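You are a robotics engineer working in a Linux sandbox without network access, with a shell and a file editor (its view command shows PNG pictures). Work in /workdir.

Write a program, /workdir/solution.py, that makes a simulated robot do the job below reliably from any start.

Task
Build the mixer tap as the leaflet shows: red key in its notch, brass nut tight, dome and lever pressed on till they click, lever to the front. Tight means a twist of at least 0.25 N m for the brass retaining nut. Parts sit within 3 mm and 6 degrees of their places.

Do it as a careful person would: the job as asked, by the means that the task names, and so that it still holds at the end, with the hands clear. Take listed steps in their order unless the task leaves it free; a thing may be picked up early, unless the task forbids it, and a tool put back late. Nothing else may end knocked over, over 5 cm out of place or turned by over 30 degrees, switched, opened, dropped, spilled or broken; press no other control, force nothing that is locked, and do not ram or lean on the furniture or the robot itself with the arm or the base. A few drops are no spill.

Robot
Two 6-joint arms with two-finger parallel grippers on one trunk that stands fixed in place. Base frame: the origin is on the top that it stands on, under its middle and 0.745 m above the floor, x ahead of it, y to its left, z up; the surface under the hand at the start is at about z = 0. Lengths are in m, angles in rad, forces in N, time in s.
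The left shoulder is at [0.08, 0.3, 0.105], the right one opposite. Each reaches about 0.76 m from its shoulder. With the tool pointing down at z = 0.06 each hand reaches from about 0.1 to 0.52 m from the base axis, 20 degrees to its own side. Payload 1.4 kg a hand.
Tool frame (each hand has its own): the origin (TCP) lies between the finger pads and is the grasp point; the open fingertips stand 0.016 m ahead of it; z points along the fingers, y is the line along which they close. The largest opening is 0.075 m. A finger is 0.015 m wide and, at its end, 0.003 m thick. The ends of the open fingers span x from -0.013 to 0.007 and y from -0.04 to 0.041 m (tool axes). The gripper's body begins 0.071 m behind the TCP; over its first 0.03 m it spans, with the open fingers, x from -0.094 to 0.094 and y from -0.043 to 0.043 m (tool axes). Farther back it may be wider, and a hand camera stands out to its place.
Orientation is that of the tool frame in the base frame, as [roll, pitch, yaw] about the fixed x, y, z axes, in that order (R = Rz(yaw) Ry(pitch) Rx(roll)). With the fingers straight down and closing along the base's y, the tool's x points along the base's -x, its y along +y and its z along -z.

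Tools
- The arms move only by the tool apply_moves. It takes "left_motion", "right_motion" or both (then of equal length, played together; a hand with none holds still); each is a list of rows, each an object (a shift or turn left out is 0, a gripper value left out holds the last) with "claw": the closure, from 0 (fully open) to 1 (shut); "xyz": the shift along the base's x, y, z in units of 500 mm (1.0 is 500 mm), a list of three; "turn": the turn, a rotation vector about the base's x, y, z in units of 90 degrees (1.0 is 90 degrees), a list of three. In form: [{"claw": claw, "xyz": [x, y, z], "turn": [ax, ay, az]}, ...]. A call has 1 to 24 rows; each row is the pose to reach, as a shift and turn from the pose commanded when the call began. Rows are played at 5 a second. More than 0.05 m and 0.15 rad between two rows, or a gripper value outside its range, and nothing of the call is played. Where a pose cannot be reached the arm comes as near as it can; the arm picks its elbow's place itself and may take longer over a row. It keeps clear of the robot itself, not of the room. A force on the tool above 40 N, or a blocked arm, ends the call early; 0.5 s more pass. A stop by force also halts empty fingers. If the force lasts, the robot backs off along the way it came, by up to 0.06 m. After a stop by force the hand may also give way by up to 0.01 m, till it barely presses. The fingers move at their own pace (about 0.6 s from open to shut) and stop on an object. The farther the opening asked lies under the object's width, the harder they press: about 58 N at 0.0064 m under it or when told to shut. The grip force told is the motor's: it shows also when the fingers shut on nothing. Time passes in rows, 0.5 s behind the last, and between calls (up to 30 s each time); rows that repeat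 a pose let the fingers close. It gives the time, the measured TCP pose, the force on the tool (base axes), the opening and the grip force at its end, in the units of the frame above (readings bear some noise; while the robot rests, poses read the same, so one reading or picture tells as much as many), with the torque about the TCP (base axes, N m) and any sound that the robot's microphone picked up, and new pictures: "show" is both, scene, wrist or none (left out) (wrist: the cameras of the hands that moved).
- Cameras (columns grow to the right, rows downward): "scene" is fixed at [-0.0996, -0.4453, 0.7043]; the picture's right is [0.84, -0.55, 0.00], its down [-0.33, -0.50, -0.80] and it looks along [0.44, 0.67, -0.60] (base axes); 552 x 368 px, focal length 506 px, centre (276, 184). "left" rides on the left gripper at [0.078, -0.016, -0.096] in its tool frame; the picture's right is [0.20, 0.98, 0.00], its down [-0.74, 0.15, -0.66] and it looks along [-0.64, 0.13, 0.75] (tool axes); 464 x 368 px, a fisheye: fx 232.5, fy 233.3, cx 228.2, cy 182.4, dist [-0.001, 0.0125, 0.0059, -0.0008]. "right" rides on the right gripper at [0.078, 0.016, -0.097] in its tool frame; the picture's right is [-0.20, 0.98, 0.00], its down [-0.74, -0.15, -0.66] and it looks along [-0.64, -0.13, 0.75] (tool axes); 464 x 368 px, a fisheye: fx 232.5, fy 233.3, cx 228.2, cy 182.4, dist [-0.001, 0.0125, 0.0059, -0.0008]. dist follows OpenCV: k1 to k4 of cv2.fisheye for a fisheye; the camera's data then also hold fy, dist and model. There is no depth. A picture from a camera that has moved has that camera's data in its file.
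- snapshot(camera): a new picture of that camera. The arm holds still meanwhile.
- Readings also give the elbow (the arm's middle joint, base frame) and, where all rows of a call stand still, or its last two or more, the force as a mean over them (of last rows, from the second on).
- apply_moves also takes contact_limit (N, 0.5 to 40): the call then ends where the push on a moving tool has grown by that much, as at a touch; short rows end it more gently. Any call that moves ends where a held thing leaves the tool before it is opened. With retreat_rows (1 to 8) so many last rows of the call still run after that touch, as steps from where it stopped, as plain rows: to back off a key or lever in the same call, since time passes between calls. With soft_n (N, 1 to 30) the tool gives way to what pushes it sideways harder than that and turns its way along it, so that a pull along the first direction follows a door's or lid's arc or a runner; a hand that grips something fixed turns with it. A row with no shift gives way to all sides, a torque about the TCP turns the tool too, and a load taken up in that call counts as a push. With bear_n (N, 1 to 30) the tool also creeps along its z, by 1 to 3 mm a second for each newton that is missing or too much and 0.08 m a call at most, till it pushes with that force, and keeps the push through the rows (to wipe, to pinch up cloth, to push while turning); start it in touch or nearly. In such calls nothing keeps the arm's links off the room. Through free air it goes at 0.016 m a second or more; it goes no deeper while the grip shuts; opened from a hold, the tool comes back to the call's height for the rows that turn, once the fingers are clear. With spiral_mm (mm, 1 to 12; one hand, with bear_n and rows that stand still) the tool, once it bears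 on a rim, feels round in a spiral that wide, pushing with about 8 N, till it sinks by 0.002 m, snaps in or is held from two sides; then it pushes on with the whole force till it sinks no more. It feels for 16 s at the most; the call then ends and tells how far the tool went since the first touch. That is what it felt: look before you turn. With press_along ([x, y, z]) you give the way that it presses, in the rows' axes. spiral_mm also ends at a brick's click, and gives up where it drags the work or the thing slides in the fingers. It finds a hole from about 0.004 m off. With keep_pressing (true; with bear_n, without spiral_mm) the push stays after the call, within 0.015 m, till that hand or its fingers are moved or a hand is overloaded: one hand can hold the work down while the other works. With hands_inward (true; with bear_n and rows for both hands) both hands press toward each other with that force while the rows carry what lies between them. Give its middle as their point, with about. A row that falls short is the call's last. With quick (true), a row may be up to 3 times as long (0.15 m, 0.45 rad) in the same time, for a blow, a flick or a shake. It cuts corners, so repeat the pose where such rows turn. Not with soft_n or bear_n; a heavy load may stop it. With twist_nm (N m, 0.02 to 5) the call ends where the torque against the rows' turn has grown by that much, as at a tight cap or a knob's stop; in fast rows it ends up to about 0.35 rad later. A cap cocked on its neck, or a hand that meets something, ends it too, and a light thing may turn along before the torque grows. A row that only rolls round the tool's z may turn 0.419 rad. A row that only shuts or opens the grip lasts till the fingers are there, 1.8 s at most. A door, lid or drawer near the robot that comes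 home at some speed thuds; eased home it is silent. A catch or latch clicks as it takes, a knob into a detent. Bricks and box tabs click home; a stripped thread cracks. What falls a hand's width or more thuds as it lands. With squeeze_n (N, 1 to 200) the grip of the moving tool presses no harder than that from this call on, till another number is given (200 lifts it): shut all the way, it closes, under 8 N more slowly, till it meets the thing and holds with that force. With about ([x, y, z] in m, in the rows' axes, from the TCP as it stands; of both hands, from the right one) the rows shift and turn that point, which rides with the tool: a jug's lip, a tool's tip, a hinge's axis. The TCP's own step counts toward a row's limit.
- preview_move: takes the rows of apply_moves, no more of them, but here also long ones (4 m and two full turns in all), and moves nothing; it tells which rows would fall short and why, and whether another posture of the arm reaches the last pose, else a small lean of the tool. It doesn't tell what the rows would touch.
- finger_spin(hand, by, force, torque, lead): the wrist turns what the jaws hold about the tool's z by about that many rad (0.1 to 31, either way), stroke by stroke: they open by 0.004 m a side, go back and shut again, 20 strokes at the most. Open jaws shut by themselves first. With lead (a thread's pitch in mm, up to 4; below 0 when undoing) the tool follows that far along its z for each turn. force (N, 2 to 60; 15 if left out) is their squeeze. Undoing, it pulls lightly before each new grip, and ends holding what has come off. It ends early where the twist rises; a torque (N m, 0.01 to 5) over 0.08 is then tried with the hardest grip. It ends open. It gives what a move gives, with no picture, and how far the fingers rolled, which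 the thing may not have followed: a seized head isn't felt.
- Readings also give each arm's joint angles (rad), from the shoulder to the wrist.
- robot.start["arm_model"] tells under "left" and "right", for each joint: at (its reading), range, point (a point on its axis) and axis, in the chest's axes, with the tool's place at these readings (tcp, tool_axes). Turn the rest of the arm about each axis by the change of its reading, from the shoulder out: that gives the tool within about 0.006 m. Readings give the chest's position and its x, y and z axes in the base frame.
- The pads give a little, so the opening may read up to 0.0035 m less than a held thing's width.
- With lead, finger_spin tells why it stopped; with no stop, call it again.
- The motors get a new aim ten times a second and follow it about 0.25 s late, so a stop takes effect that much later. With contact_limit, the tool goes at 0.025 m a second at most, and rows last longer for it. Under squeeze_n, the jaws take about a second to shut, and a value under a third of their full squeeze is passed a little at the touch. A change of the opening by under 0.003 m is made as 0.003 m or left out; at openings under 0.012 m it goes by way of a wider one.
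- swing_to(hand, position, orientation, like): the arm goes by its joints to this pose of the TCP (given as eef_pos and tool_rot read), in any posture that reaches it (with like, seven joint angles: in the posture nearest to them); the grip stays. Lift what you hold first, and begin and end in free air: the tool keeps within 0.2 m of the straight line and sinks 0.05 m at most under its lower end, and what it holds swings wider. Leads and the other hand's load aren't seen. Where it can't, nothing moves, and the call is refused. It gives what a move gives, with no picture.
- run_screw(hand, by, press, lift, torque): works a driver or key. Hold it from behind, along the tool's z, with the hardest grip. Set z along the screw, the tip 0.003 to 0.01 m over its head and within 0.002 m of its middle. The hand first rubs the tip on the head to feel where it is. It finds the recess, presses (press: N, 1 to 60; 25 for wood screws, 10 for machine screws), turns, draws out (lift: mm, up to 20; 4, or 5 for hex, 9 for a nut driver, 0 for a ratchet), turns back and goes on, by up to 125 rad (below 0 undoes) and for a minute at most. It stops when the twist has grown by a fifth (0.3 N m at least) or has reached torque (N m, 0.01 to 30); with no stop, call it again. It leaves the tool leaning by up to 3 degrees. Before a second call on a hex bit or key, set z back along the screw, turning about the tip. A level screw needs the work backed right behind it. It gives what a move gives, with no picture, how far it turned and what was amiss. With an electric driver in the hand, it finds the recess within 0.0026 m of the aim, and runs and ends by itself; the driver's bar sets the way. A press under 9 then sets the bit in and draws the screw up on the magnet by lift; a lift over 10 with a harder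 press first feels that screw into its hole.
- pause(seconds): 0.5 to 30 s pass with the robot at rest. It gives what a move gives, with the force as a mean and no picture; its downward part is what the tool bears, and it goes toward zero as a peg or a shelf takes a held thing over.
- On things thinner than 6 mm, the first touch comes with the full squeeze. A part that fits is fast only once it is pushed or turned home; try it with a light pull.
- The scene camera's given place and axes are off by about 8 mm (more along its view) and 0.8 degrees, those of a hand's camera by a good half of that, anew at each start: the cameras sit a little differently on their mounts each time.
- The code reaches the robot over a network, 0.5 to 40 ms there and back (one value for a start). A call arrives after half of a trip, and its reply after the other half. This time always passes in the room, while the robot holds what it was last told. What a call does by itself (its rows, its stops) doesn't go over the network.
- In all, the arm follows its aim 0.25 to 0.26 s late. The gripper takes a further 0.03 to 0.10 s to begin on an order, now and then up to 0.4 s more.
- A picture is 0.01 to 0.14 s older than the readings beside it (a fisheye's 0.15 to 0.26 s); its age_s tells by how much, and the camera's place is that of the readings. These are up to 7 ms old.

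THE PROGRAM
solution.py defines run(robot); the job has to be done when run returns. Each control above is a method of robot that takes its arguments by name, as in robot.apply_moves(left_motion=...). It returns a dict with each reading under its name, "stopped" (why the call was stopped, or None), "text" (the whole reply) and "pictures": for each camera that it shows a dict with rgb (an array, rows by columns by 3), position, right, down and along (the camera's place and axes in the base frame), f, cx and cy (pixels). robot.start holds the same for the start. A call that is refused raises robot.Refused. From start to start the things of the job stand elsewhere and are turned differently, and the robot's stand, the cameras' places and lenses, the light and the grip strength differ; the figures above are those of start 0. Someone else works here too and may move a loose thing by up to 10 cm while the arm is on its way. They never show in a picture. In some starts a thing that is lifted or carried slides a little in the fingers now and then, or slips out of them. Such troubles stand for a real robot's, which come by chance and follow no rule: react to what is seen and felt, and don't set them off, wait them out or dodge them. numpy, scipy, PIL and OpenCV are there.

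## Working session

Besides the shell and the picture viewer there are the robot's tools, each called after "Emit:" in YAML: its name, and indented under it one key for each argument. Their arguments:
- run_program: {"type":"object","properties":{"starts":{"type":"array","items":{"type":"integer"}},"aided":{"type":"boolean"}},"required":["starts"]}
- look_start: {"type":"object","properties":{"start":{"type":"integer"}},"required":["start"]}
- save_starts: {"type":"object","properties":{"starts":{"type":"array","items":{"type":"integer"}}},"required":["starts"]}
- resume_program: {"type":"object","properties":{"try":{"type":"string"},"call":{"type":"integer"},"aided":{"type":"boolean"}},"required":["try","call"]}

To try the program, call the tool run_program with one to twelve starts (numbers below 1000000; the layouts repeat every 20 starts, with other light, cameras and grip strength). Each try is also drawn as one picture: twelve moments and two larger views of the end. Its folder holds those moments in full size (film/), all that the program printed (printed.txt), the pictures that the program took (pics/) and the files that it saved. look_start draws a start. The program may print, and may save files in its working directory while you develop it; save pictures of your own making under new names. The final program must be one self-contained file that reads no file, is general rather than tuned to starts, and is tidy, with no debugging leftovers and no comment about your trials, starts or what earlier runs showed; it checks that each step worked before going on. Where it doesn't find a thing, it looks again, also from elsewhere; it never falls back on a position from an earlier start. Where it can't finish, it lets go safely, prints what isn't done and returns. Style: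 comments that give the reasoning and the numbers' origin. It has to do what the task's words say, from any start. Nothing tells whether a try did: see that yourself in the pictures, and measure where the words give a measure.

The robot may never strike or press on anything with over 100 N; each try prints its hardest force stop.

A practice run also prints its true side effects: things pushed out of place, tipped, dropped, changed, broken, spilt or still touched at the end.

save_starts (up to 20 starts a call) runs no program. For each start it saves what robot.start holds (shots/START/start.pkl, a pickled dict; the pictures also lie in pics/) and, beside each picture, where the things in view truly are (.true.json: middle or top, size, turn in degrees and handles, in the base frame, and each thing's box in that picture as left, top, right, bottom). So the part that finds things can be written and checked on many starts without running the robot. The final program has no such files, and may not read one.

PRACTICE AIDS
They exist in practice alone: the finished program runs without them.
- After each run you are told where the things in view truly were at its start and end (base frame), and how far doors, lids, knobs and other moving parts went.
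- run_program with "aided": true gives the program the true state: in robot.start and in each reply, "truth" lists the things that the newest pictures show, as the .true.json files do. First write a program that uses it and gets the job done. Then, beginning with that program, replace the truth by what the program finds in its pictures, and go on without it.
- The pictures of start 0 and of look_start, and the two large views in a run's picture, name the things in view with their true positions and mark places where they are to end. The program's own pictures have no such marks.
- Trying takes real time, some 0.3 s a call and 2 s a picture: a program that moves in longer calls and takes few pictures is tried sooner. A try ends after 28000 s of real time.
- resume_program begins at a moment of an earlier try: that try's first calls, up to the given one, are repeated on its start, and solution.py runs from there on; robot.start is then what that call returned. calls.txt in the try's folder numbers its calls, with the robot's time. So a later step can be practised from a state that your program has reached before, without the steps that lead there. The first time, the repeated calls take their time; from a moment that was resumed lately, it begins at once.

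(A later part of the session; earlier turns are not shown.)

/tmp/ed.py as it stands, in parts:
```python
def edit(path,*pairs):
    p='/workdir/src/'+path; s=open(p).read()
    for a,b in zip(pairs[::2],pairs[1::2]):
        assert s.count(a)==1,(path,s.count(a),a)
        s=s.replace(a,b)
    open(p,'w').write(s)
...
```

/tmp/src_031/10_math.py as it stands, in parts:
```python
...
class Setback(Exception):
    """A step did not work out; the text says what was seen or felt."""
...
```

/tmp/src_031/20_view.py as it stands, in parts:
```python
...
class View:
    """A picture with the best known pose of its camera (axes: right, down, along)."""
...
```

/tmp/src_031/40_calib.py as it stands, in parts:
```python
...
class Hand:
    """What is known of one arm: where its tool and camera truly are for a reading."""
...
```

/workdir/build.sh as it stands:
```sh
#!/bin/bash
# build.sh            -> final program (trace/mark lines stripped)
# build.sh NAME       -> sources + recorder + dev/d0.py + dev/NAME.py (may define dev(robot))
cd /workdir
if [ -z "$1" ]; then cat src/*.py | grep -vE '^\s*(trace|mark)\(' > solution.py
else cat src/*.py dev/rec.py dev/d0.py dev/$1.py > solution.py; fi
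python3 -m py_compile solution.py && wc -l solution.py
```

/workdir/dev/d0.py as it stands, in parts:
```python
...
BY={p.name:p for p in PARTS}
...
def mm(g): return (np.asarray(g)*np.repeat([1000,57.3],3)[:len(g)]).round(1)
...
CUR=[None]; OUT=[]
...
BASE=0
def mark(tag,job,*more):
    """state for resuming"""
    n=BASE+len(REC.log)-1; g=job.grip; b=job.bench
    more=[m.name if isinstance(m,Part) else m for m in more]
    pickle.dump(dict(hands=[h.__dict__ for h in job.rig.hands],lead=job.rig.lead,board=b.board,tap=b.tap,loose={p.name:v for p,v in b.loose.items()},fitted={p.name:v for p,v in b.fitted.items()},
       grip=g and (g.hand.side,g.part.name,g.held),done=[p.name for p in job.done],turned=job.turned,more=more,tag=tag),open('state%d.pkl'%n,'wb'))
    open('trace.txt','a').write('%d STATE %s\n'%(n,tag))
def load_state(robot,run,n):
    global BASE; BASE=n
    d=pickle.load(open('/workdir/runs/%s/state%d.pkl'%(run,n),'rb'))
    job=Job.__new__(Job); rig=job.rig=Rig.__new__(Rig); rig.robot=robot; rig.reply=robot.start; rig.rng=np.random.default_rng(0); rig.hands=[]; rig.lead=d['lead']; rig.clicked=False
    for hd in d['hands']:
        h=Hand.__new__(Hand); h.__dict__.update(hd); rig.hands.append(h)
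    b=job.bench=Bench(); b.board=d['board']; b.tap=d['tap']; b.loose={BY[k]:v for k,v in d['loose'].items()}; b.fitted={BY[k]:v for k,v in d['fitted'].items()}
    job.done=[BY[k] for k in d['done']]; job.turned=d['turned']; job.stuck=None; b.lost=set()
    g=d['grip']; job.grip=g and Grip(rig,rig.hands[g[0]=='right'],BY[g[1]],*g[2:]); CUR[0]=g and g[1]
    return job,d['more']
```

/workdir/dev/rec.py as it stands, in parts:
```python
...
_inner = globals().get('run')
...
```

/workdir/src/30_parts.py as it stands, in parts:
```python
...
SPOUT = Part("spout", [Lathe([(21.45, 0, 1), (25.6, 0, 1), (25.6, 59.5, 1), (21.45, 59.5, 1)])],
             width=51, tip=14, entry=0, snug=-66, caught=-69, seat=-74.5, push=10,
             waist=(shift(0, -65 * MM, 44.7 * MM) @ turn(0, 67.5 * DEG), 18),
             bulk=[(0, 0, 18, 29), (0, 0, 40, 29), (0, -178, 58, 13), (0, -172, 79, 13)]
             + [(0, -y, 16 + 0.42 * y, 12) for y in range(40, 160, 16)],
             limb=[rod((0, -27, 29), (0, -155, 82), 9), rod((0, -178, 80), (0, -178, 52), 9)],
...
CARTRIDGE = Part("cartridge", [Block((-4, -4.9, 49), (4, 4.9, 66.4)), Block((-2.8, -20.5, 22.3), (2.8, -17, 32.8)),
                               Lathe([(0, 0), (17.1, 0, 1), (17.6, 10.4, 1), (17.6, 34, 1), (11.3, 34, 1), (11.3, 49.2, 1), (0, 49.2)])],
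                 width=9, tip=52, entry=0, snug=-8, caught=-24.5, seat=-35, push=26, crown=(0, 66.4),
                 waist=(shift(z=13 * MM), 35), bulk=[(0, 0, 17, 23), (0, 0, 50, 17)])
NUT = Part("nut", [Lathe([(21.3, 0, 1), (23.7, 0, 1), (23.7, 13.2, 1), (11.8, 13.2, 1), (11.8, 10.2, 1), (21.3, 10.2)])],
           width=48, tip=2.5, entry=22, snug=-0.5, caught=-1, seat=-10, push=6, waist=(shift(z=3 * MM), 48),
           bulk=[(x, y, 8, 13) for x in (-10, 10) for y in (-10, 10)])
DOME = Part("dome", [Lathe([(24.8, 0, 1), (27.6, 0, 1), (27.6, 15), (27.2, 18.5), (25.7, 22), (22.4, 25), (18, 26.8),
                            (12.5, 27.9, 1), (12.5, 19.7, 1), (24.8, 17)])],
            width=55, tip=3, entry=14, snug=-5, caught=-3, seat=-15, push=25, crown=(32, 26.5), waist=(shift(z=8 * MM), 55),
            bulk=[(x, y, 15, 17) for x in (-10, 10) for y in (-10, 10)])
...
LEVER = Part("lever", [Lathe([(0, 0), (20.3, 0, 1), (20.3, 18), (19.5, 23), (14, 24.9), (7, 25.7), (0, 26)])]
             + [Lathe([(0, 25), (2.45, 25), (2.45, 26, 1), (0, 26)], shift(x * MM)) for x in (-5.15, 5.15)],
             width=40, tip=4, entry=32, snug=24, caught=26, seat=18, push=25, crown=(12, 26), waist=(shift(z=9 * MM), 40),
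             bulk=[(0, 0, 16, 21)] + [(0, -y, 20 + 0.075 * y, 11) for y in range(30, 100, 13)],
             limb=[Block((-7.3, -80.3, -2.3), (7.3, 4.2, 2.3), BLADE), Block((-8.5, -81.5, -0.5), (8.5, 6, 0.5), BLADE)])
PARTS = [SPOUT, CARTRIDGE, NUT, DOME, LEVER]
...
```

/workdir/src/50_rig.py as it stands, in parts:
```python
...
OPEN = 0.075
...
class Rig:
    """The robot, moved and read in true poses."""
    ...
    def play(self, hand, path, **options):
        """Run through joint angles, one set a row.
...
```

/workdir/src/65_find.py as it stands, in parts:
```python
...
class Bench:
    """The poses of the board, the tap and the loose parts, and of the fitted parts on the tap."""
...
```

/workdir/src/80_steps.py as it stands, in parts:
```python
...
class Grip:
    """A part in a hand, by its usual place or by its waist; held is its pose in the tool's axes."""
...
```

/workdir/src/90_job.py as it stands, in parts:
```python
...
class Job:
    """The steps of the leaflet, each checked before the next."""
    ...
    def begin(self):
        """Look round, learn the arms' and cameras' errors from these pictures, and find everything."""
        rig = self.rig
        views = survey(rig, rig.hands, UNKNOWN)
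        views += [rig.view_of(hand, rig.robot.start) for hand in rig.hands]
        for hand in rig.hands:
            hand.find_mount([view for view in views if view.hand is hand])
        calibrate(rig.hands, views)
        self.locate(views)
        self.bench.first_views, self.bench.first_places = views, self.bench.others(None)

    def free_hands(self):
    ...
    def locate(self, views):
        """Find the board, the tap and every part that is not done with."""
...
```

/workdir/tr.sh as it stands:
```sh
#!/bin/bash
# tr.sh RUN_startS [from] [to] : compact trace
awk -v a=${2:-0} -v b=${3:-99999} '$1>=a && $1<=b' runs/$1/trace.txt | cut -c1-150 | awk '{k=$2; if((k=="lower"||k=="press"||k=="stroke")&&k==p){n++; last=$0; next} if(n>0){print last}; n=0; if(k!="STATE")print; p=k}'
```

```bash
cd /workdir && cat src/10_math.py src/40_calib.py; df -h /workdir | tail -1; du -sh runs
```

```text
import collections
import copy
import functools
import itertools

import cv2
import numpy as np
from scipy.spatial.transform import Rotation

MM = 0.001
DEG = np.pi / 180
UP = np.array([0.0, 0.0, 1.0])


class Setback(Exception):
    """A step did not work out; the text says what was seen or felt."""


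# Pictures that show nothing usable can also end in an error of the numerics.
MISHAPS = (Setback, ArithmeticError, LookupError, ValueError, cv2.error)


# ---------------------------------------------------------------- poses
# A pose is a 4 x 4 matrix. All helpers also take stacks of them.

def pose_of(position=(0, 0, 0), rotation=None):
    position = np.asarray(position, float)
    rotation = np.eye(3) if rotation is None else rotation
    pose = np.zeros(np.broadcast_shapes(position.shape[:-1], rotation.shape[:-2]) + (4, 4))
    pose[..., :3, :3], pose[..., :3, 3], pose[..., 3, 3] = rotation, position, 1
    return pose


def shift(x=0.0, y=0.0, z=0.0):
    return pose_of(np.stack(np.broadcast_arrays(x, y, z), -1))


def turn(axis, angle):
    """The pose that turns about x (0), y (1) or z (2)."""
    i, j = (axis + 1) % 3, (axis + 2) % 3
    pose = np.tile(np.eye(4), np.shape(angle) + (1, 1))
    pose[..., i, i] = pose[..., j, j] = np.cos(angle)
    pose[..., j, i], pose[..., i, j] = np.sin(angle), -np.sin(angle)
    return pose


def twist(values):
    """The pose for a shift (first three values) and a rotation vector."""
    values = np.asarray(values, float)
    return pose_of(values[:3], cv2.Rodrigues(values[3:].copy())[0])


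def inverse(pose):
    return np.linalg.inv(pose)


def carry(pose, points):
    return np.asarray(points, float) @ np.swapaxes(pose[..., :3, :3], -1, -2) + pose[..., None, :3, 3] \
        if np.ndim(points) > 1 else pose[..., :3, :3] @ np.asarray(points, float) + pose[..., :3, 3]


def gap(start, goal):
    """Shift and rotation vector from one pose to another, in base axes."""
    spin = Rotation.from_matrix(goal[:3, :3] @ start[:3, :3].T).as_rotvec()
    return np.r_[goal[:3, 3] - start[:3, 3], spin]


def moved(pose, change):
    """The pose after a change as gap() gives it."""
    return pose_of(pose[:3, 3] + change[:3], twist(change)[:3, :3] @ pose[:3, :3])


def blend(start, goal, steps):
    change = gap(start, goal)
    return np.array([moved(start, change * k / steps) for k in range(1, steps + 1)])


def yaw_of(pose):
    return np.arctan2(pose[1, 0] - pose[0, 1], pose[0, 0] + pose[1, 1])


def lean_of(pose):
    return np.arccos(np.clip(pose[2, 2], -1, 1))


def wrap(angle):
    return (angle + np.pi) % (2 * np.pi) - np.pi


def unit(vectors):
    return vectors / (np.linalg.norm(vectors, axis=-1, keepdims=True) + 1e-12)


def length(vectors):
    return np.linalg.norm(vectors, axis=-1)


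# ---------------------------------------------------------------- arm kinematics
# Link sizes and joint ranges are those of robot.start["arm_model"], with the
# angles counted from the posture "upper arm upright, fingers straight down".

FINGERS_DOWN = turn(1, np.pi)
SHOULDER = np.array([0.02, 0.0, 0.105])
UPPER_ARM = 0.264
FOREARM = np.array([0.245, 0.0, 0.06])
WRIST_DROP = 0.074
WRIST_TO_TCP = np.array([0.044, 0.0, 0.1663])
JOINT_LOW = np.array([-2.58, -1.536, -1.3, -3.107, -1.536, -2.059])     # the elbow is straight at -1.33
JOINT_HIGH = np.array([2.58, 2.059, 1.483, -0.035, 1.536, 2.059])


def links(foot, joints):
    """Poses of the five joints from the shoulder on, and of the tool, at these angles."""
    q = np.moveaxis(np.asarray(joints, float), -1, 0)
    shoulder = shift(*foot) @ turn(2, q[0]) @ shift(*SHOULDER) @ turn(1, q[1])
    elbow = shoulder @ shift(z=UPPER_ARM) @ turn(1, q[2])
    pitch = elbow @ shift(*FOREARM) @ turn(1, q[3])
    side = pitch @ shift(z=-WRIST_DROP) @ turn(0, q[4])
    roll = side @ turn(2, q[5])
    return shoulder, elbow, pitch, side, roll, roll @ FINGERS_DOWN @ shift(*WRIST_TO_TCP)


def tool_at(foot, joints):
    return links(foot, joints)[-1]


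def weight_torques(joints):
    """Roughly what the arm's weight loads each joint with (N m): 7 N each at elbow, wrist and hand."""
    frames = links(np.zeros(3), joints)
    weights = [frames[1][..., :3, 3], frames[2][..., :3, 3], carry(frames[5], (-0.02, 0, -0.11))]
    torques = np.zeros(np.shape(joints))
    for k, axis in enumerate((1, 1, 1, 0, 2)):
        for centre in weights[min(k, 2):]:
            torques[..., k + 1] += 7 * (np.cross(UP, centre - frames[k][..., :3, 3]) * frames[k][..., :3, axis]).sum(-1)
    return torques


def jacobian(joints, point):
    """Shift of a point (from the foot) and turn of the tool for each joint's turn."""
    frames = (np.eye(4),) + links(np.zeros(3), joints)
    axes = np.array([frame[:3, axis] for frame, axis in zip(frames, (2, 1, 1, 1, 0, 2))])
    return np.hstack([np.cross(axes, point - np.array(frames)[:6, :3, 3]), axes]).T


def joints_for(foot, tool):
    """Joint angles (elbow up) for a tool pose; the elbow is straight where that is too far away."""
    centre = carry(tool, -WRIST_TO_TCP) - foot
    swing = np.arctan2(centre[..., 1], centre[..., 0])
    r = turn(2, -swing) @ tool @ FINGERS_DOWN
    pitch = np.arctan2(r[..., 0, 2], r[..., 2, 2])
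    side = -np.arcsin(np.clip(r[..., 1, 2], -1, 1))
    roll = np.arctan2(r[..., 1, 0], r[..., 1, 1])
    out = np.hypot(centre[..., 0], centre[..., 1]) + WRIST_DROP * np.sin(pitch) - SHOULDER[0]
    high = centre[..., 2] + WRIST_DROP * np.cos(pitch) - SHOULDER[2]
    fore = length(FOREARM)
    bend = np.arccos(np.clip((out ** 2 + high ** 2 - UPPER_ARM ** 2 - fore ** 2) / (2 * UPPER_ARM * fore), -1, 1))
    lift = np.arctan2(out, high) - np.arctan2(fore * np.sin(bend), UPPER_ARM + fore * np.cos(bend))
    elbow = bend - np.arctan2(FOREARM[0], FOREARM[2])
    return np.stack([swing, lift, elbow, pitch - lift - elbow, side, roll], -1)


def joint_room(joints, straightest=JOINT_LOW[2]):
    """Least distance of any joint from its end stop; negative where out of reach."""
    return np.minimum(np.minimum(joints - JOINT_LOW, JOINT_HIGH - joints).min(-1), joints[..., 2] - straightest)


def leaning(heading, lean):
    """Tool orientation whose fingers lean from straight down toward a heading.

    The jaws then close level, and the camera looks from the near side.
    """
    return turn(2, heading) @ turn(1, -np.asarray(lean)) @ FINGERS_DOWN


# ---------------------------------------------------------------- the hands' true places
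# The motors' readings are off by about a degree a joint and the cameras sit
# up to a centimetre from their given places. Both are measured from pictures.

# Edges of one finger as its camera sees them (mm, tool axes, y from the pad
# outward), each with the number of points to match.
FINGER_EDGES = [((-12, 0, 4.6), (-43.5, 0, -40.5), 24), ((-12, 0, 4.6), (-4.9, 0, 12.4), 2),
                ((-4.9, 0, 12.4), (8.3, 0.3, 16), 2), ((8.3, 0.3, 16), (7.8, 6.2, -14.8), 10),
                ((7.8, 6.2, -14.8), (8.8, 17.9, -45.5), 20), ((5.6, 0, 9.5), (11.4, 0, -50.5), 14)]
# The finger's end and its root as convex pieces, and the rail it runs on.
FINGER_PIECES = [[(8, 0, 16), (-5, 0, 12.5), (-12, 0, 4.6), (-26, 0, -15), (8, 6.2, -15), (8, 0, -15)],
                 [(-26, 0, -15), (8, 6.2, -15), (8, 0, -15), (-64, 0, -70), (13, 0, -72), (13, 30, -72), (9, 26, -60)]]
RAIL = list(itertools.product((-70, 20), (-62, 62), (-66, -140)))


def both_fingers(points, opening):
    return np.vstack([points + [0, opening / 2, 0], points * [1, -1, 1] - [0, opening / 2, 0]])


def pairs_between(corners, count):
    """Points on all lines between the corners (mm) of a convex piece."""
    part = np.linspace(0, 1, count)[:, None]
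    return np.vstack([a + part * (b - a) for a, b in itertools.combinations(np.array(corners) * MM, 2)])


class Hand:
    """What is known of one arm: where its tool and camera truly are for a reading."""

    def __init__(self, side, start):
        self.side = side
        first_axis = np.array(start["arm_model"][side]["point"][0]) + start["chest position"]
        self.foot = np.array([first_axis[0], first_axis[1], start["chest position"][2] - SHOULDER[2]])
        self.mount = inverse(self.reading(start)) @ View(start["pictures"][side]).pose
        self.offsets, self.give, self.base = np.zeros(6), np.zeros(6), np.eye(4)
        self.effort = np.zeros(6)       # joint torques with which it presses on something

    def reading(self, reply):
        rotation = Rotation.from_euler("xyz", reply[self.side + "_tool_rot"]).as_matrix()
        return pose_of(reply[self.side + "_eef_pos"], rotation)

    def joint_error(self, joints):
        """True minus read angles: fixed offsets, and flex under the arm's weight and effort."""
        return self.offsets + self.give * (weight_torques(joints) - self.effort)

    def true_links(self, joints):
        return [self.base @ frame for frame in links(self.foot, joints + self.joint_error(joints))]

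    def true_tool(self, reading):
        return self.true_links(joints_for(self.foot, reading))[-1]

    def joints_to_reach(self, tool):
        """The joint readings at which the tool truly has this pose."""
        joints = joints_for(self.foot, inverse(self.base) @ tool)
        return joints - self.joint_error(joints - self.offsets)

    def place(self, view):
        """Give a picture of this hand's camera its pose, and mask the fingers in it."""
        view.tool = self.true_tool(view.reading)
        view.pose = view.tool @ self.mount
        pieces = [pairs_between(RAIL, 12)]
        for piece in FINGER_PIECES:
            pieces += np.split(both_fingers(pairs_between(piece, 6), view.opening), 2)
        covered = np.zeros_like(view.in_frame)
        for piece in pieces:
            outline = cv2.convexHull(np.rint(view.project(carry(view.tool, piece))).astype(np.int32))
            cv2.fillConvexPoly(covered, outline, 1)
        view.clear = view.in_frame * (1 - cv2.dilate(covered, np.ones((5, 5), np.uint8)))

    def find_mount(self, views):
        """Shift the camera on its mount till the fingers' edges lie where the views show them."""
        points, directions = [], []
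        for first, last, count in FINGER_EDGES:
            first, last = np.array(first) * MM, np.array(last) * MM
            points.append(first + (np.arange(count)[:, None] + 0.5) / count * (last - first))
            directions.append(np.tile(unit(last - first), (count, 1)))
        points, directions = np.vstack(points), np.vstack(directions)
        for view in views:
            self.place(view)
        doubt = 6 * MM
        x, support = fit_contours(
            views, lambda view, x: (both_fingers(points, view.opening), both_fingers(directions, 0)),
            lambda view, x, places: carry(view.tool, places - x * doubt), 3, whole_frame=True)
        self.mount = shift(*x * doubt) @ self.mount
        for view in views:
            self.place(view)
        return np.concatenate(support).mean()


def features_of(view):
    """Rays (camera axes) and descriptors of the picture's distinctive spots."""
    grey = (255 * (view.tones[..., 0] / 255) ** 0.6).astype(np.uint8)
    grey = cv2.createCLAHE(2.0, (6, 6)).apply(grey)
    mask = cv2.erode(view.clear, np.ones((9, 9), np.uint8))
    spots, descriptors = cv2.SIFT_create(700, contrastThreshold=0.012).detectAndCompute(grey, mask)
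    if len(spots) < 2:
        return np.zeros((2, 3)), np.zeros((2, 128))
    # OpenCV's SIFT works on a doubled picture and reports 0.25 px too much.
    return view.own_rays(np.array([spot.pt for spot in spots]) - 0.25), unit(np.sqrt(descriptors))


def matched_rays(views):
    """Rows of (view, other view, ray, other ray) that seem to show the same spot."""
    features = [features_of(view) for view in views]
    rows = [np.zeros((0, 8))]
    for i, j in itertools.combinations(range(len(views)), 2):
        likeness = features[i][1] @ features[j][1].T
        best = likeness.argmax(1)
        second, first = np.sqrt(2.0001 - 2 * np.partition(likeness, -2, 1)[:, -2:].T)
        own = np.flatnonzero((likeness.argmax(0)[best] == np.arange(len(best))) & (first < 0.78 * second))
        a, b = features[i][0][own], features[j][0][best[own]]
        base = views[j].eye - views[i].eye
        skew = (np.cross(unit(base), a @ views[i].pose[:3, :3].T) * (b @ views[j].pose[:3, :3].T)).sum(1)
        keep = np.flatnonzero(np.abs(skew) < 0.15)
        if len(keep) >= 8 and length(base) > 0.02:
            keep = keep[np.argsort(first[own][keep])[:80]]
            rows.append(np.column_stack([np.tile([i, j], (len(keep), 1)), a[keep], b[keep]]))
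    return np.vstack(rows)


# What is sought of an arm, as (usual value, scatter), measured on this robot:
# the six joints' offsets, their give (rad per N m), the camera's turn on its
# mount, and the shift and tilt of the arm's foot.
UNKNOWNS = np.vstack([np.array([(0, 0.7), (0, 0.8), (1.3, 0.8), (-0.7, 2.4), (0, 1.5), (0, 2)]) * DEG,
                      [(0, 0), (0.0003, 0.0007), (0.0005, 0.002), (0.002, 0.007), (0.02, 0.008), (0.007, 0.02)],
                      np.array([(0, 0.35)] * 3) * DEG, np.array([(4.5, 12), (0, 4), (-1, 4)]) * MM,
                      np.array([(0, 0.3), (-1.2, 0.5), (0, 0)]) * DEG])
# In usual working postures the fingertips lie only some millimetres from their reading.
USUAL = joints_for(np.zeros(3), shift([0.24, 0.34, 0.3, 0.3], [0, 0, -0.15, 0.15], [0.04, 0.11, 0.08, 0.08]) @ FINGERS_DOWN)
TIP_DOUBT = np.array([4, 5, 3]) * MM
PLAY = 0.1 * DEG


def calibrate(hands, views):
    """Fit the arms' errors so that the rays to the same spot meet in all views.

    A camera turns about the fingertips, which find_mount has pinned, and each
    view has the play of the joints to itself. Returns the number of matches
    that then agree within a pixel.
    """
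    spots = matched_rays(views)
    first, second = spots[:, :2].T.astype(int)
    mounts = [hand.mount for hand in hands]
    joints = np.array([joints_for(view.hand.foot, view.reading) for view in views])
    shared = len(hands) * len(UNKNOWNS)

    def cameras(x):
        poses = np.zeros((len(views), 4, 4))
        played = joints + x[shared:].reshape(-1, 6) * PLAY
        for hand, mount, scaled in zip(hands, mounts, x[:shared].reshape(len(hands), -1)):
            hand.offsets, hand.give, swivel, stand = np.split(UNKNOWNS[:, 0] + scaled * UNKNOWNS[:, 1], [6, 12, 15])
            hand.mount = twist(np.r_[0, 0, 0, swivel]) @ mount
            hand.base = shift(*hand.foot) @ twist(stand) @ shift(*-hand.foot)
            own = np.array([view.hand is hand for view in views])
            poses[own] = hand.true_links(played[own])[-1] @ hand.mount
        return poses

    def misses(x):
        """By how many pixels the rays miss each other, then how far the fingertips are off."""
        poses = cameras(x)
        a = np.einsum("nij,nj->ni", poses[first, :3, :3], spots[:, 2:5])
        b = np.einsum("nij,nj->ni", poses[second, :3, :3], spots[:, 5:8])
        base = unit(poses[second, :3, 3] - poses[first, :3, 3])
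        across_a, across_b = np.cross(base, a), np.cross(base, b)
        skew = (across_a * b).sum(1) / np.sqrt((across_a ** 2 + across_b ** 2).sum(1))
        tips = [(hand.true_links(USUAL)[-1] - tool_at(hand.foot, USUAL))[:, :3, 3] / TIP_DOUBT for hand in hands]
        return np.r_[skew * views[0].focal[0], np.ravel(tips)]

    x = np.zeros(shared + 6 * len(views))
    # Gauss-Newton steps that heed a match less and less beyond a narrowing tolerance (px).
    for tolerance in (12, 8, 5, 3, 2, 1.4, 1, 0.6, 0.6):
        miss, step = misses(x), np.zeros(len(x))
        slopes = np.column_stack([misses(x + 1e-4 * e) - miss for e in np.eye(len(x))]) / 1e-4
        for _ in range(6):
            weights = np.ones(len(miss))
            weights[:len(spots)] = 1 / (tolerance ** 2 + (miss + slopes @ step)[:len(spots)] ** 2)
            weighted = slopes.T * weights
            step = -np.linalg.solve(weighted @ slopes + np.eye(len(x)), weighted @ miss + x)
        x = x + step
    agreeing = int((np.abs(misses(x)[:len(spots)]) < 1).sum())
    for view, pose in zip(views, cameras(x)):
        view.hand.place(view)
        view.pose, view.tool = pose, pose @ inverse(view.hand.mount)
    return agreeing
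/dev/vda        252G  5.5G   76G   7% /
3.6G	runs
```

```bash
cd /workdir && cat > src/00_head.py <<'EOF'
"""Build the mixer tap as its leaflet shows: spout, cartridge, nut, dome, lever.

The arms read their own pose degrees off and the fits have about a millimetre
of play. So the program first measures the arms' errors from the hands'
pictures, and then steers by models of the parts that it lays on the edges in
those pictures. Each step is checked by sight, feel or sound. After a setback
the hands draw back, everything is found anew and the step is tried again.

Units are m, rad and N, except where a comment says mm.
"""
EOF
python3 - <<'EOF'
exec(open('/workdir/dev/ed.py').read())
import re
s=open('/workdir/dev/d0.py').read()
i=s.index('def mark(')
s=s[:i]+'''def mark(tag,job,*more):
    """state for resuming"""
    import os
    n=BASE+len(REC.log)-1; g=job.grip; b=job.bench
    more=[m.name if isinstance(m,Part) else m for m in more]
    if b.first_views and not os.path.exists('first.pkl'):
        pickle.dump(([dict(v.__dict__,hand=v.hand.side,tones=None) for v in b.first_views],[([p.name for p in PARTS if p.shape is s][0],v) for s,v in b.first_places]),open('first.pkl','wb'))
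    pickle.dump(dict(hands=[h.__dict__ for h in job.rig.hands],lead=job.rig.lead,board=b.board,tap=b.tap,loose={p.name:v for p,v in b.loose.items()},fitted={p.name:v for p,v in b.fitted.items()},
       grip=g and (g.hand.side,g.part.name,g.held,g.by_waist),origin=g and g.origin,dropped=[p.name for p in b.dropped],lost=[p.name for p in b.lost],done=[p.name for p in job.done],turned=job.turned,more=more,tag=tag),open('state%d.pkl'%n,'wb'))
    open('trace.txt','a').write('%d STATE %s\\n'%(n,tag))
def restore(job,d,run):
    import os
    rig=job.rig; b=job.bench=Bench(); b.board=d['board']; b.tap=d['tap']; b.loose={BY[k]:v for k,v in d['loose'].items()}; b.fitted={BY[k]:v for k,v in d['fitted'].items()}
    job.done=[BY[k] for k in d['done']]; job.turned=d['turned']; job.stuck=None; b.lost={BY[k] for k in d.get('lost',[])}; b.dropped={BY[k] for k in d.get('dropped',[])}
    g=d['grip']; job.grip=g and Grip(rig,rig.hands[g[0]=='right'],BY[g[1]],*g[2:])
    if g: job.grip.origin=d.get('origin')
    f='/workdir/runs/%s/first.pkl'%run
    if os.path.exists(f):
        vs,ps=pickle.load(open(f,'rb')); b.first_places=[(BY[k].shape,v) for k,v in ps]
        for x in vs:
            v=View.__new__(View); v.__dict__.update(x); v.hand=rig.hands[x['hand']=='right']; b.first_views.append(v)
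def load_state(robot,run,n):
    global BASE; BASE=n
    d=pickle.load(open('/workdir/runs/%s/state%d.pkl'%(run,n),'rb'))
    job=Job.__new__(Job); rig=job.rig=Rig.__new__(Rig); rig.robot=robot; rig.reply=robot.start; rig.rng=np.random.default_rng(0); rig.hands=[]; rig.lead=d['lead']; rig.clicked=False
    for hd in d['hands']:
        h=Hand.__new__(Hand); h.__dict__.update(hd); rig.hands.append(h)
    restore(job,d,run); CUR[0]=d['grip'] and d['grip'][1]
    return job,d['more']
'''
open('/workdir/dev/d0.py','w').write(s)
EOF
cat > dev/fake.py <<'EOF'
_s=open('/workdir/dev/d0.py').read(); exec(_s[_s.index('def restore('):_s.index('def load_state(')])
def fake_job(run,n,call=None):
    """a Job as it stood at a saved state, without a robot"""
    hands,d=ST('%s/state%d.pkl'%(run,n)); log=L(run)
    job=Job.__new__(Job); rig=job.rig=Rig.__new__(Rig); rig.reply=log[call or n][2]; rig.rng=np.random.default_rng(0); rig.hands=list(hands.values()); rig.lead=d['lead']; rig.clicked=False
    restore(job,d,run)
    return job,log
def trace(*a): pass
def mark(*a): pass
EOF
cat > dev/drops.py <<'EOF'
ODDS={SPOUT:0.5,CARTRIDGE:0.75,NUT:0.35,DOME:0.5,LEVER:0.4}
def arm_drop(job,rng):
    rig=job.rig; real=rig.move
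    def move(hand,rows,**o):
        if job.grip is None or job.grip.hand is not hand or len(rows)<4 or 'claw' in rows[0]: return real(hand,rows,**o)
        rig.move=real
        k=int(rng.integers(1,len(rows))); rows=[dict(r) for r in rows[:k+4]]
        rows[k]['claw']=float(1-(job.grip.part.width+0.007)/OPEN)
        real(hand,rows,**o); trace('DROP',job.grip.part.name,k,len(rows))
        raise Setback('dropped on purpose')
    rig.move=move
def dev(robot):
    real_take=Job.take; st={}
    def take(job,part,move,by_waist=False):
        real_take(job,part,move,by_waist)
        if not st:
            st['rng']=np.random.default_rng(int(abs(job.bench.tap[0,3])*1e6)); st['todo']=[p for p in PARTS if st['rng'].random()<ODDS[p]]
            print('to drop',[p.name for p in st['todo']])
        if part in st['todo']: st['todo'].remove(part); arm_drop(job,st['rng'])
    Job.take=take
    _inner(robot)
EOF
python3 - <<'EOF'
exec(open('/workdir/dev/ed.py').read())
edit('/workdir/src/90_job.py','''        self.locate(views)
        if SPOUT in self.done:''','''        self.locate(views)
        mark("located", self)
        if SPOUT in self.done:''')
EOF
cat dev/ed.py; ./build.sh drops
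```

```text
def edit(path,*pairs):
    p='/workdir/src/'+path; s=open(p).read()
    for a,b in zip(pairs[::2],pairs[1::2]):
        assert s.count(a)==1,(path,s.count(a),a)
        s=s.replace(a,b)
    open(p,'w').write(s)
def between(path,a,b,new):
    """replace from the start of a up to (not including) b"""
    p='/workdir/src/'+path; s=open(p).read()
    assert s.count(a)==1,(path,s.count(a),a)
    i=s.index(a); j=len(s) if b is None else s.index(b,i)
    open(p,'w').write(s[:i]+new+s[j:])
2614 solution.pyTraceback (most recent call last):
  File "<stdin>", line 2, in <module>
  File "<string>", line 2, in edit
FileNotFoundError: [Errno 2] No such file or directory: '/workdir/src//workdir/src/90_job.py'
```

```bash
cd /workdir && python3 - <<'EOF'
exec(open('/workdir/dev/ed.py').read())
edit('90_job.py','''        self.locate(views)
        if SPOUT in self.done:''','''        self.locate(views)
        mark("located", self)
        if SPOUT in self.done:''')
EOF
./build.sh drops
cat > /tmp/undef.py <<'EOF'
"""poor man's pyflakes: names loaded but never bound anywhere; attributes used on self but never set"""
import ast,builtins,sys
src=open(sys.argv[1]).read(); t=ast.parse(src)
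bound=set(dir(builtins)); attrs=set(); used={}; uattrs={}
for n in ast.walk(t):
    if isinstance(n,(ast.FunctionDef,ast.ClassDef)): bound.add(n.name); attrs.add(n.name)
    elif isinstance(n,ast.arg): bound.add(n.arg)
    elif isinstance(n,ast.alias): bound.add((n.asname or n.name).split('.')[0])
    elif isinstance(n,ast.ExceptHandler) and n.name: bound.add(n.name)
    elif isinstance(n,ast.Name):
        if isinstance(n.ctx,ast.Store): bound.add(n.id); attrs.add(n.id)
        else: used.setdefault(n.id,n.lineno)
    elif isinstance(n,ast.Attribute):
        if isinstance(n.ctx,ast.Store): attrs.add(n.attr)
        else: uattrs.setdefault(n.attr,(n.lineno,ast.unparse(n.value)))
print('unbound',{k:v for k,v in used.items() if k not in bound})
print('attrs',{k:v for k,v in uattrs.items() if k not in attrs and v[1].split('.')[-1] in('self','rig','bench','grip','part','hand','job','first','second','move','view')})
defs=[n.name for n in ast.walk(t) if isinstance(n,(ast.FunctionDef,ast.ClassDef))]+[x.id for n in t.body if isinstance(n,ast.Assign) for g in n.targets for x in ast.walk(g) if isinstance(x,ast.Name)]
print('unused',[d for d in defs if d not in used and d not in uattrs and not d.startswith('__')])
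EOF
cp /tmp/undef.py dev/undef.py; cat src/*.py > /tmp/all.py; python3 dev/undef.py /tmp/all.py
```

```text
2615 solution.py
unbound {'trace': 1802, 'mark': 2159}
attrs {'grasp': (2097, 'move')}
unused []
```

Emit:
run_program:
  starts: [32,33,34,35,36,37,38,39,40,41,42,43]
  aided: true

```text
start 32: the simulator could not run this start; take another

start 33: the simulator could not run this start; take another

start 34: the simulator could not run this start; take another

start 35: the simulator could not run this start; take another

start 36: the program ran to its end; ended at 2941 s after 939 calls; force stops 0; side effects: none; picture: runs/032_start36/film.png
truly, at the start (base frame, m): granite offcut with the tap body middle [0.285, 0.186, 0.078], turned -90.0 degrees; swivel spout middle [0.281, 0.423, 0.037], turned -8.0 degrees; tap cartridge middle [0.422, 0.081, 0.043], turned 178.0 degrees; brass retaining nut middle [0.385, -0.092, 0.016], turned -23.0 degrees; chrome dome middle [0.274, -0.114, 0.023], turned -90.0 degrees; tap lever middle [0.264, -0.024, 0.025], turned -90.0 degrees; tap kit board middle [0.305, 0.186, 0.032], turned -90.0 degrees; mixer tap leaflet middle [0.583, 0.078, 0.133], turned -87.0 degrees
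truly, at the end (base frame, m): granite offcut with the tap body middle [0.285, 0.186, 0.078], turned -90.0 degrees; swivel spout middle [0.248, 0.186, 0.113], turned -90.0 degrees; tap cartridge middle [0.328, 0.186, 0.143], turned -91.0 degrees; chrome dome middle [0.33, 0.186, 0.144], turned -55.0 degrees; tap lever middle [0.299, 0.053, 0.04], turned -45.0 degrees; tap kit board middle [0.305, 0.186, 0.032], turned -90.0 degrees
to drop ['spout', 'lever']
Setback: dropped on purpose
Setback: the spout has slipped too far in the fingers
Setback: stopped in row 5 (left hand): the held thing left the tool
Setback: stopped in row 2 (left hand): the held thing left the tool
Setback: dropped on purpose
Setback: no hand can get at the lever where it lies
Setback: no hand can get at the lever where it lies
Setback: no hand can get at the lever where it lies
Setback: no hand can get at the lever where it lies
Setback: the lever is not where it was
Setback: no hand can get at the lever where it lies
Not done: lever.
real 6435 s

start 37: the program ran to its end; ended at 1887 s after 881 calls; force stops 1, the hardest at 44 N; side effects: none; picture: runs/032_start37/film.png
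truly, at the start (base frame, m): granite offcut with the tap body middle [0.338, -0.11, 0.078], turned 91.0 degrees; swivel spout middle [0.389, 0.179, 0.034], turned 83.0 degrees; tap cartridge middle [0.372, -0.329, 0.043], turned -91.0 degrees; brass retaining nut middle [0.373, -0.419, 0.016], turned -91.0 degrees; chrome dome middle [0.273, -0.418, 0.023], turned -91.0 degrees; tap lever middle [0.263, -0.327, 0.025], turned -91.0 degrees; tap kit board middle [0.306, -0.118, 0.032], turned -91.0 degrees; mixer tap leaflet middle [0.61, -0.185, 0.133], turned -89.0 degrees
truly, at the end (base frame, m): granite offcut with the tap body middle [0.338, -0.109, 0.078], turned 91.0 degrees; swivel spout middle [0.375, -0.107, 0.113], turned 92.0 degrees; tap cartridge middle [0.295, -0.109, 0.143], turned 91.0 degrees; chrome dome middle [0.293, -0.109, 0.144], turned -8.0 degrees; tap lever middle [0.334, -0.107, 0.177], turned 93.0 degrees; tap kit board middle [0.307, -0.117, 0.032], turned -91.0 degrees; mixer tap leaflet middle [0.61, -0.185, 0.133], turned -89.0 degrees
to drop ['nut', 'dome', 'lever']
Setback: dropped on purpose
Setback: stopped in row 7 (right hand): the held thing left the tool
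Setback: the jaws shut to 22 mm on the nut
Setback: stopped in row 1 (right hand): the force on the tool passed its limit at 44 N (the readings are from after the stop)
Setback: dropped on purpose
Setback: dropped on purpose
The tap is built.
real 3994 s

start 38: the program ran to its end; ended at 3008 s after 1214 calls; force stops 0; side effects: none; picture: runs/032_start38/film.png
truly, at the start (base frame, m): granite offcut with the tap body middle [0.33, 0.108, 0.078], turned 15.0 degrees; swivel spout middle [0.302, 0.456, 0.035], turned -62.0 degrees; tap cartridge middle [0.453, -0.05, 0.043], turned -90.0 degrees; brass retaining nut middle [0.455, -0.14, 0.016], turned -90.0 degrees; chrome dome middle [0.355, -0.14, 0.023], turned -90.0 degrees; tap lever middle [0.344, -0.05, 0.025], turned -90.0 degrees; tap kit board middle [0.385, 0.16, 0.032], turned -90.0 degrees; mixer tap leaflet middle [0.655, 0.098, 0.133], turned -91.0 degrees
truly, at the end (base frame, m): granite offcut with the tap body middle [0.331, 0.108, 0.078], turned 15.0 degrees; swivel spout middle [0.341, 0.073, 0.113], turned 15.0 degrees; chrome dome middle [0.319, 0.152, 0.144], turned -123.0 degrees; tap lever middle [0.33, 0.112, 0.177], turned 14.0 degrees; tap kit board middle [0.385, 0.16, 0.032], turned -90.0 degrees
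Setback: the lever is not where it was
Setback: stopped in row 2 (right hand): the held thing left the tool
to drop ['spout', 'cartridge', 'dome']
Setback: dropped on purpose
Setback: the left arm finds no clear way
Setback: the left arm finds no clear way
Setback: stopped in row 1 (left hand): the held thing left the tool
Setback: stopped in row 17 (left hand): the held thing left the tool
Setback: the spout is not where it was
Setback: dropped on purpose
Setback: dropped on purpose
Setback: the dome is not where it was
The tap is built.
real 5302 s

start 39: the program ran to its end; ended at 1068 s after 569 calls; force stops 0; side effects: none; picture: runs/032_start39/film.png
truly, at the start (base frame, m): granite offcut with the tap body middle [0.344, 0.108, 0.078], turned 25.0 degrees; swivel spout middle [0.396, 0.476, 0.037], turned -113.0 degrees; tap cartridge middle [0.462, -0.054, 0.043], turned -96.0 degrees; brass retaining nut middle [0.459, -0.154, 0.016], turned -146.0 degrees; chrome dome middle [0.342, -0.147, 0.023], turned -88.0 degrees; tap lever middle [0.328, -0.057, 0.025], turned -88.0 degrees; tap kit board middle [0.361, 0.154, 0.032], turned -88.0 degrees; mixer tap leaflet middle [0.648, 0.141, 0.133], turned -89.0 degrees
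truly, at the end (base frame, m): granite offcut with the tap body middle [0.345, 0.108, 0.078], turned 25.0 degrees; swivel spout middle [0.362, 0.076, 0.114], turned 27.0 degrees; tap cartridge middle [0.326, 0.147, 0.143], turned 26.0 degrees; chrome dome middle [0.325, 0.149, 0.144], turned 137.0 degrees; tap lever middle [0.169, -0.025, 0.009], turned -56.0 degrees; tap kit board middle [0.361, 0.154, 0.032], turned -88.0 degrees
to drop ['dome', 'lever']
Setback: dropped on purpose
Setback: the dome does not go home
Setback: dropped on purpose
The tap is built.
real 2394 s

start 40: the program ran to its end; ended at 2116 s after 935 calls; force stops 0; side effects: tap spout was dropped, not set down; tap cartridge was dropped, not set down; picture: runs/032_start40/film.png
truly, at the start (base frame, m): granite offcut with the tap body middle [0.337, 0.249, 0.078], turned -67.0 degrees; swivel spout middle [0.364, 0.46, 0.055], turned -90.0 degrees; tap cartridge middle [0.322, 0.057, 0.044], turned -64.0 degrees; brass retaining nut middle [0.455, -0.09, 0.016], turned -90.0 degrees; chrome dome middle [0.355, -0.09, 0.023], turned -90.0 degrees; tap lever middle [0.344, 0.0, 0.025], turned -90.0 degrees; tap kit board middle [0.385, 0.21, 0.032], turned -90.0 degrees; mixer tap leaflet middle [0.652, 0.214, 0.133], turned -90.0 degrees
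truly, at the end (base frame, m): granite offcut with the tap body middle [0.338, 0.249, 0.078], turned -67.0 degrees; swivel spout middle [0.305, 0.232, 0.113], turned -66.0 degrees; chrome dome middle [0.38, 0.266, 0.144], turned -45.0 degrees; tap lever middle [0.342, 0.25, 0.177], turned -67.0 degrees; tap kit board middle [0.385, 0.21, 0.032], turned -90.0 degrees
to drop ['spout', 'cartridge', 'dome', 'lever']
Setback: dropped on purpose
Setback: dropped on purpose
Setback: dropped on purpose
Setback: dropped on purpose
The tap is built.
real 4354 s

start 41: the simulator could not run this start; take another

start 42: the simulator could not run this start; take another

start 43: the program ran to its end; ended at 1434 s after 747 calls; force stops 0; side effects: none; picture: runs/032_start43/film.png
truly, at the start (base frame, m): granite offcut with the tap body middle [0.321, 0.135, 0.078], turned -123.0 degrees; swivel spout middle [0.415, 0.47, 0.034], turned -142.0 degrees; tap cartridge middle [0.509, -0.084, 0.043], turned -102.0 degrees; brass retaining nut middle [0.464, -0.181, 0.016], turned -143.0 degrees; chrome dome middle [0.337, -0.211, 0.023], turned -113.0 degrees; tap lever middle [0.344, -0.1, 0.025], turned -90.0 degrees; tap kit board middle [0.385, 0.11, 0.032], turned -90.0 degrees; mixer tap leaflet middle [0.643, 0.11, 0.133], turned -90.0 degrees
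truly, at the end (base frame, m): granite offcut with the tap body middle [0.322, 0.135, 0.078], turned -124.0 degrees; swivel spout middle [0.294, 0.159, 0.113], turned -127.0 degrees; tap cartridge middle [0.358, 0.11, 0.143], turned -123.0 degrees; chrome dome middle [0.359, 0.11, 0.144], turned -74.0 degrees; tap lever middle [0.137, 0.037, 0.016], turned -149.0 degrees
to drop ['cartridge']
Setback: dropped on purpose
Setback: the tap is not where it was
Setback: the tap is not where it was
Setback: the tap is not where it was
Setback: the tap is not where it was
Setback: the tap is not where it was
Setback: the tap is not where it was
Setback: the tap is not where it was
Setback: the tap is not where it was
Not done: lever.
real 2967 s
```

```bash
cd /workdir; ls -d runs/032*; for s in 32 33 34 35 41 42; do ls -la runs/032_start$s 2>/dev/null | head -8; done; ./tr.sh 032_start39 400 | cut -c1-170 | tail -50
```

```text
runs/032_start32
runs/032_start33
runs/032_start34
runs/032_start35
runs/032_start36
runs/032_start37
runs/032_start38
runs/032_start39
runs/032_start40
runs/032_start41
runs/032_start42
runs/032_start43
total 11904
drwxr-xr-x  4 agent agent     4096 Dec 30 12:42 .
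drwxr-xr-x 98 agent agent     4096 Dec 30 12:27 ..
drwxr-xr-x  2 agent agent    20480 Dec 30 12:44 .link
-rw-r--r--  1 agent agent 11965266 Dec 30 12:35 first.pkl
drwxr-xr-x  2 agent agent    12288 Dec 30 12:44 pics
-rw-r--r--  1 agent agent      202 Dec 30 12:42 printed.txt
-rw-r--r--  1 agent agent   135063 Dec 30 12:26 solution.py
total 11908
drwxr-xr-x  4 agent agent     4096 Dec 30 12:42 .
drwxr-xr-x 98 agent agent     4096 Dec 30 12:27 ..
drwxr-xr-x  2 agent agent    20480 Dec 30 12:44 .link
-rw-r--r--  1 agent agent 11965266 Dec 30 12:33 first.pkl
drwxr-xr-x  2 agent agent    12288 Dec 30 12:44 pics
-rw-r--r--  1 agent agent      145 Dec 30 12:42 printed.txt
-rw-r--r--  1 agent agent   135063 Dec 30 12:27 solution.py
total 11916
drwxr-xr-x  4 agent agent     4096 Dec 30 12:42 .
drwxr-xr-x 98 agent agent     4096 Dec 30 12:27 ..
drwxr-xr-x  2 agent agent    20480 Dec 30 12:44 .link
-rw-r--r--  1 agent agent 11965266 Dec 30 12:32 first.pkl
drwxr-xr-x  2 agent agent    12288 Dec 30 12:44 pics
-rw-r--r--  1 agent agent       85 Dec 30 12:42 printed.txt
-rw-r--r--  1 agent agent   135063 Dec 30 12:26 solution.py
total 11916
drwxr-xr-x  4 agent agent     4096 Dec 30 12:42 .
drwxr-xr-x 98 agent agent     4096 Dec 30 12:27 ..
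drwxr-xr-x  2 agent agent    20480 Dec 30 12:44 .link
-rw-r--r--  1 agent agent 11965266 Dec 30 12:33 first.pkl
drwxr-xr-x  2 agent agent    12288 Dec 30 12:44 pics
-rw-r--r--  1 agent agent      209 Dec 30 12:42 printed.txt
-rw-r--r--  1 agent agent   135063 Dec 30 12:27 solution.py
total 11924
drwxr-xr-x  4 agent agent     4096 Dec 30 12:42 .
drwxr-xr-x 98 agent agent     4096 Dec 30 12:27 ..
drwxr-xr-x  2 agent agent    20480 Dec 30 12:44 .link
-rw-r--r--  1 agent agent 11965266 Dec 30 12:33 first.pkl
drwxr-xr-x  2 agent agent    12288 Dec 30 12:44 pics
-rw-r--r--  1 agent agent      226 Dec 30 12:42 printed.txt
-rw-r--r--  1 agent agent   135063 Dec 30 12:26 solution.py
total 11880
drwxr-xr-x  4 agent agent     4096 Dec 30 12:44 .
drwxr-xr-x 98 agent agent     4096 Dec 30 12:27 ..
drwxr-xr-x  2 agent agent    12288 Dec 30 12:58 .link
-rw-r--r--  1 agent agent 11965266 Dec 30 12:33 first.pkl
drwxr-xr-x  2 agent agent     4096 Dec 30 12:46 pics
-rw-r--r--  1 agent agent      160 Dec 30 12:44 printed.txt
-rw-r--r--  1 agent agent   135063 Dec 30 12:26 solution.py
420 find lever [369.3 -56.2 10.9 0 0 -87.7] 0.53 1.00 T([0.328, -0.057, 0.025], -88.0, 0, 0.009)
420 find dome [68.4 127.2 1.4 1.6 -5 -88.6] 0.61 1.00 T([0.065, 0.129, 0.014], 122.0, 0, 0.0)
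434 find dome [66.7 127.8 -3 0 0 112.6] 0.41 1.00 T([0.065, 0.129, 0.014], 122.0, 0, 0.0)
434 plan dome left 1.28 16.00 True False
438 see dome [-0.3 0.5 3.2 0 0 0] 0.54 T([0.065, 0.129, 0.014], 122.0, 0, 0.0)
440 see dome [-0.2 0 -0.1 0 0 0] 0.50 T([0.065, 0.129, 0.014], 122.0, 0, 0.0)
442 see dome [-0.3 0.4 0.5 0 0 0] 0.48 T([0.065, 0.129, 0.014], 122.0, 0, 0.0)
445 held [-0.6 0.3 1 -0 -2.7 0] 0.44 T([0.065, 0.13, 0.062], 121.0, 1, 0.047)
447 held [-0.4 0.2 0.5 0 -0 -0] 0.60 T([0.326, 0.146, 0.198], 131.0, 2, 0.183)
447 see tap [0.2 -0.4 -1.9 -0.2 -0.4 0.3] 0.51
452 held [0.3 0.1 -0.5 -0 0.3 0] 0.60 T([0.326, 0.149, 0.181], 132.0, 2, 0.166)
452 see tap [-1.2 -1.3 0.2 -0 -0.2 -0.1] 0.52
454 held [0 -0.1 -0.1 -0 0.2 0] 0.60 T([0.326, 0.147, 0.176], 132.0, 2, 0.161)
454 see tap [-0.1 -0.2 0.3 0.2 0 -0] 0.52
455 lower [-0.4 -0.1 17 -0.2 0.2 -0.2] [5 -2.3 3.2] T([0.326, 0.147, 0.173], 132.0, 1, 0.158)
461 lower [-0.1 1 5 -0.5 0.6 -0.1] [4.9 -1.7 8.2] T([0.325, 0.147, 0.162], 132.0, 1, 0.147)
462 held [0.1 0 -0.5 0 1.3 -0] 0.55 T([0.325, 0.147, 0.162], 132.0, 1, 0.147)
463 dab [-1.6 -1.4 6.1 -0.4 0.2 -0.2] [1.3 -0.6 5.8] [-0.5 -0.25] T([0.327, 0.146, 0.162], 131.0, 1, 0.147)
464 dab [-0.6 -0.3 5.6 0.2 -0.2 -0.2] [1.9 -1.2 5.4] [-0.5 -0.25] T([0.326, 0.146, 0.162], 131.0, 1, 0.147)
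465 dab [1.2 0 5.6 -0.1 0.2 0.2] [0.7 -2 5.3] [0.75 -0.5] T([0.325, 0.147, 0.162], 132.0, 1, 0.147)
466 dab [-0.1 -0.9 5.4 0.1 -0 0.2] [1.3 -0.6 5.2] [0.25 -1] T([0.326, 0.146, 0.162], 132.0, 1, 0.147)
467 dab [-1.3 0 5.4 0 -0.2 -0.3] [2.3 -0.5 5.7] [-1 0.75] T([0.327, 0.146, 0.162], 131.0, 2, 0.146)
468 dab [0.7 1.9 5.5 0.1 0.3 -0.2] [2.5 -1.7 7.4] [2 1] T([0.324, 0.146, 0.162], 131.0, 1, 0.147)
469 dab [3.5 1.3 6.2 0.3 -0.2 0.2] [2 -2.4 6] [2.25 0.75] T([0.323, 0.148, 0.163], 132.0, 1, 0.148)
470 dab [2 -0.8 2.5 -0.1 -0.2 0.2] [0.7 0 0.4] [2 0.75] T([0.325, 0.148, 0.158], 132.0, 1, 0.143)
471 lower [0.2 0.4 -2.3 -0.1 -0.4 0.2] [0.5 -0.9 1.3] T([0.325, 0.148, 0.154], 132.0, 2, 0.138)
472 lower [0.4 -0.2 -6.2 0.2 -0.2 -0.2] [2.6 -1.9 1.8] T([0.325, 0.148, 0.149], 131.0, 1, 0.134)
473 press [0.5 -0.2 -7.7 -0.2 0.3 -0.1] [-0.7 -0.7 1.7] 0.00 T([0.325, 0.148, 0.148], 131.0, 1, 0.133)
481 press [-1 1.4 -13.5 0.1 0.2 -0.1] [-1.4 0.9 16.2] 15.00 T([0.325, 0.148, 0.144], 132.0, 1, 0.13)
482 !!  snap 
482 press [-0.1 -0.2 -14.8 0 0.2 0.3] [-2.9 1 19.3] 17.50 T([0.325, 0.149, 0.144], 132.0, 0, 0.129)
486 see tap [1.5 0.2 -0 -0 0.5 -0] 0.67
486 on tap dome [0.6 0.5 -12.8 -0.1 0.4 -0] 0.48 [0.4 0.3 -12.9 -0.8 1 -0] 0.49 T([0.325, 0.149, 0.144], 132.0, 0, 0.129)
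486 plan lever right 4.55 36.00 False False
490 see lever [4.8 3.6 -3.1 0 0 0.1] 0.59 T([0.328, -0.057, 0.025], -88.0, 0, 0.009)
491 !!  pop 
495 !!  snap 
496 see lever [-4.3 -2.2 3.7 0 0 -0.6] 0.39 T([0.328, -0.057, 0.025], -88.0, 0, 0.009)
500 see lever [4.6 0.7 -1.3 0 0 -1.2] 0.47 T([0.328, -0.057, 0.025], -88.0, 0, 0.009)
508 held [-0.8 0 0.3 0 0.4 0.3] 0.47 T([0.324, -0.062, 0.068], -89.0, 2, 0.051)
509 DROP lever 7 11
509 setback dropped on purpose
542 tap [326.5 147.8 144 0.2 -0.1 24.9] 0.34
545 tap [326.5 147.8 144 0.2 -0.1 24.9] 0.34
548 tap [326.5 147.8 144 0.2 -0.1 24.9] 0.34
552 tap [326.5 147.8 144 0.2 -0.1 24.9] 0.34
560 see tap [-0.9 -1.8 0.6 -0.1 -0.1 0.4] 0.49
560 spout yaw 5.07 0.46
568 see tap [-0.9 -0.3 0.2 0 0 -0] 0.45
568 spout yaw 1.04 0.55
```

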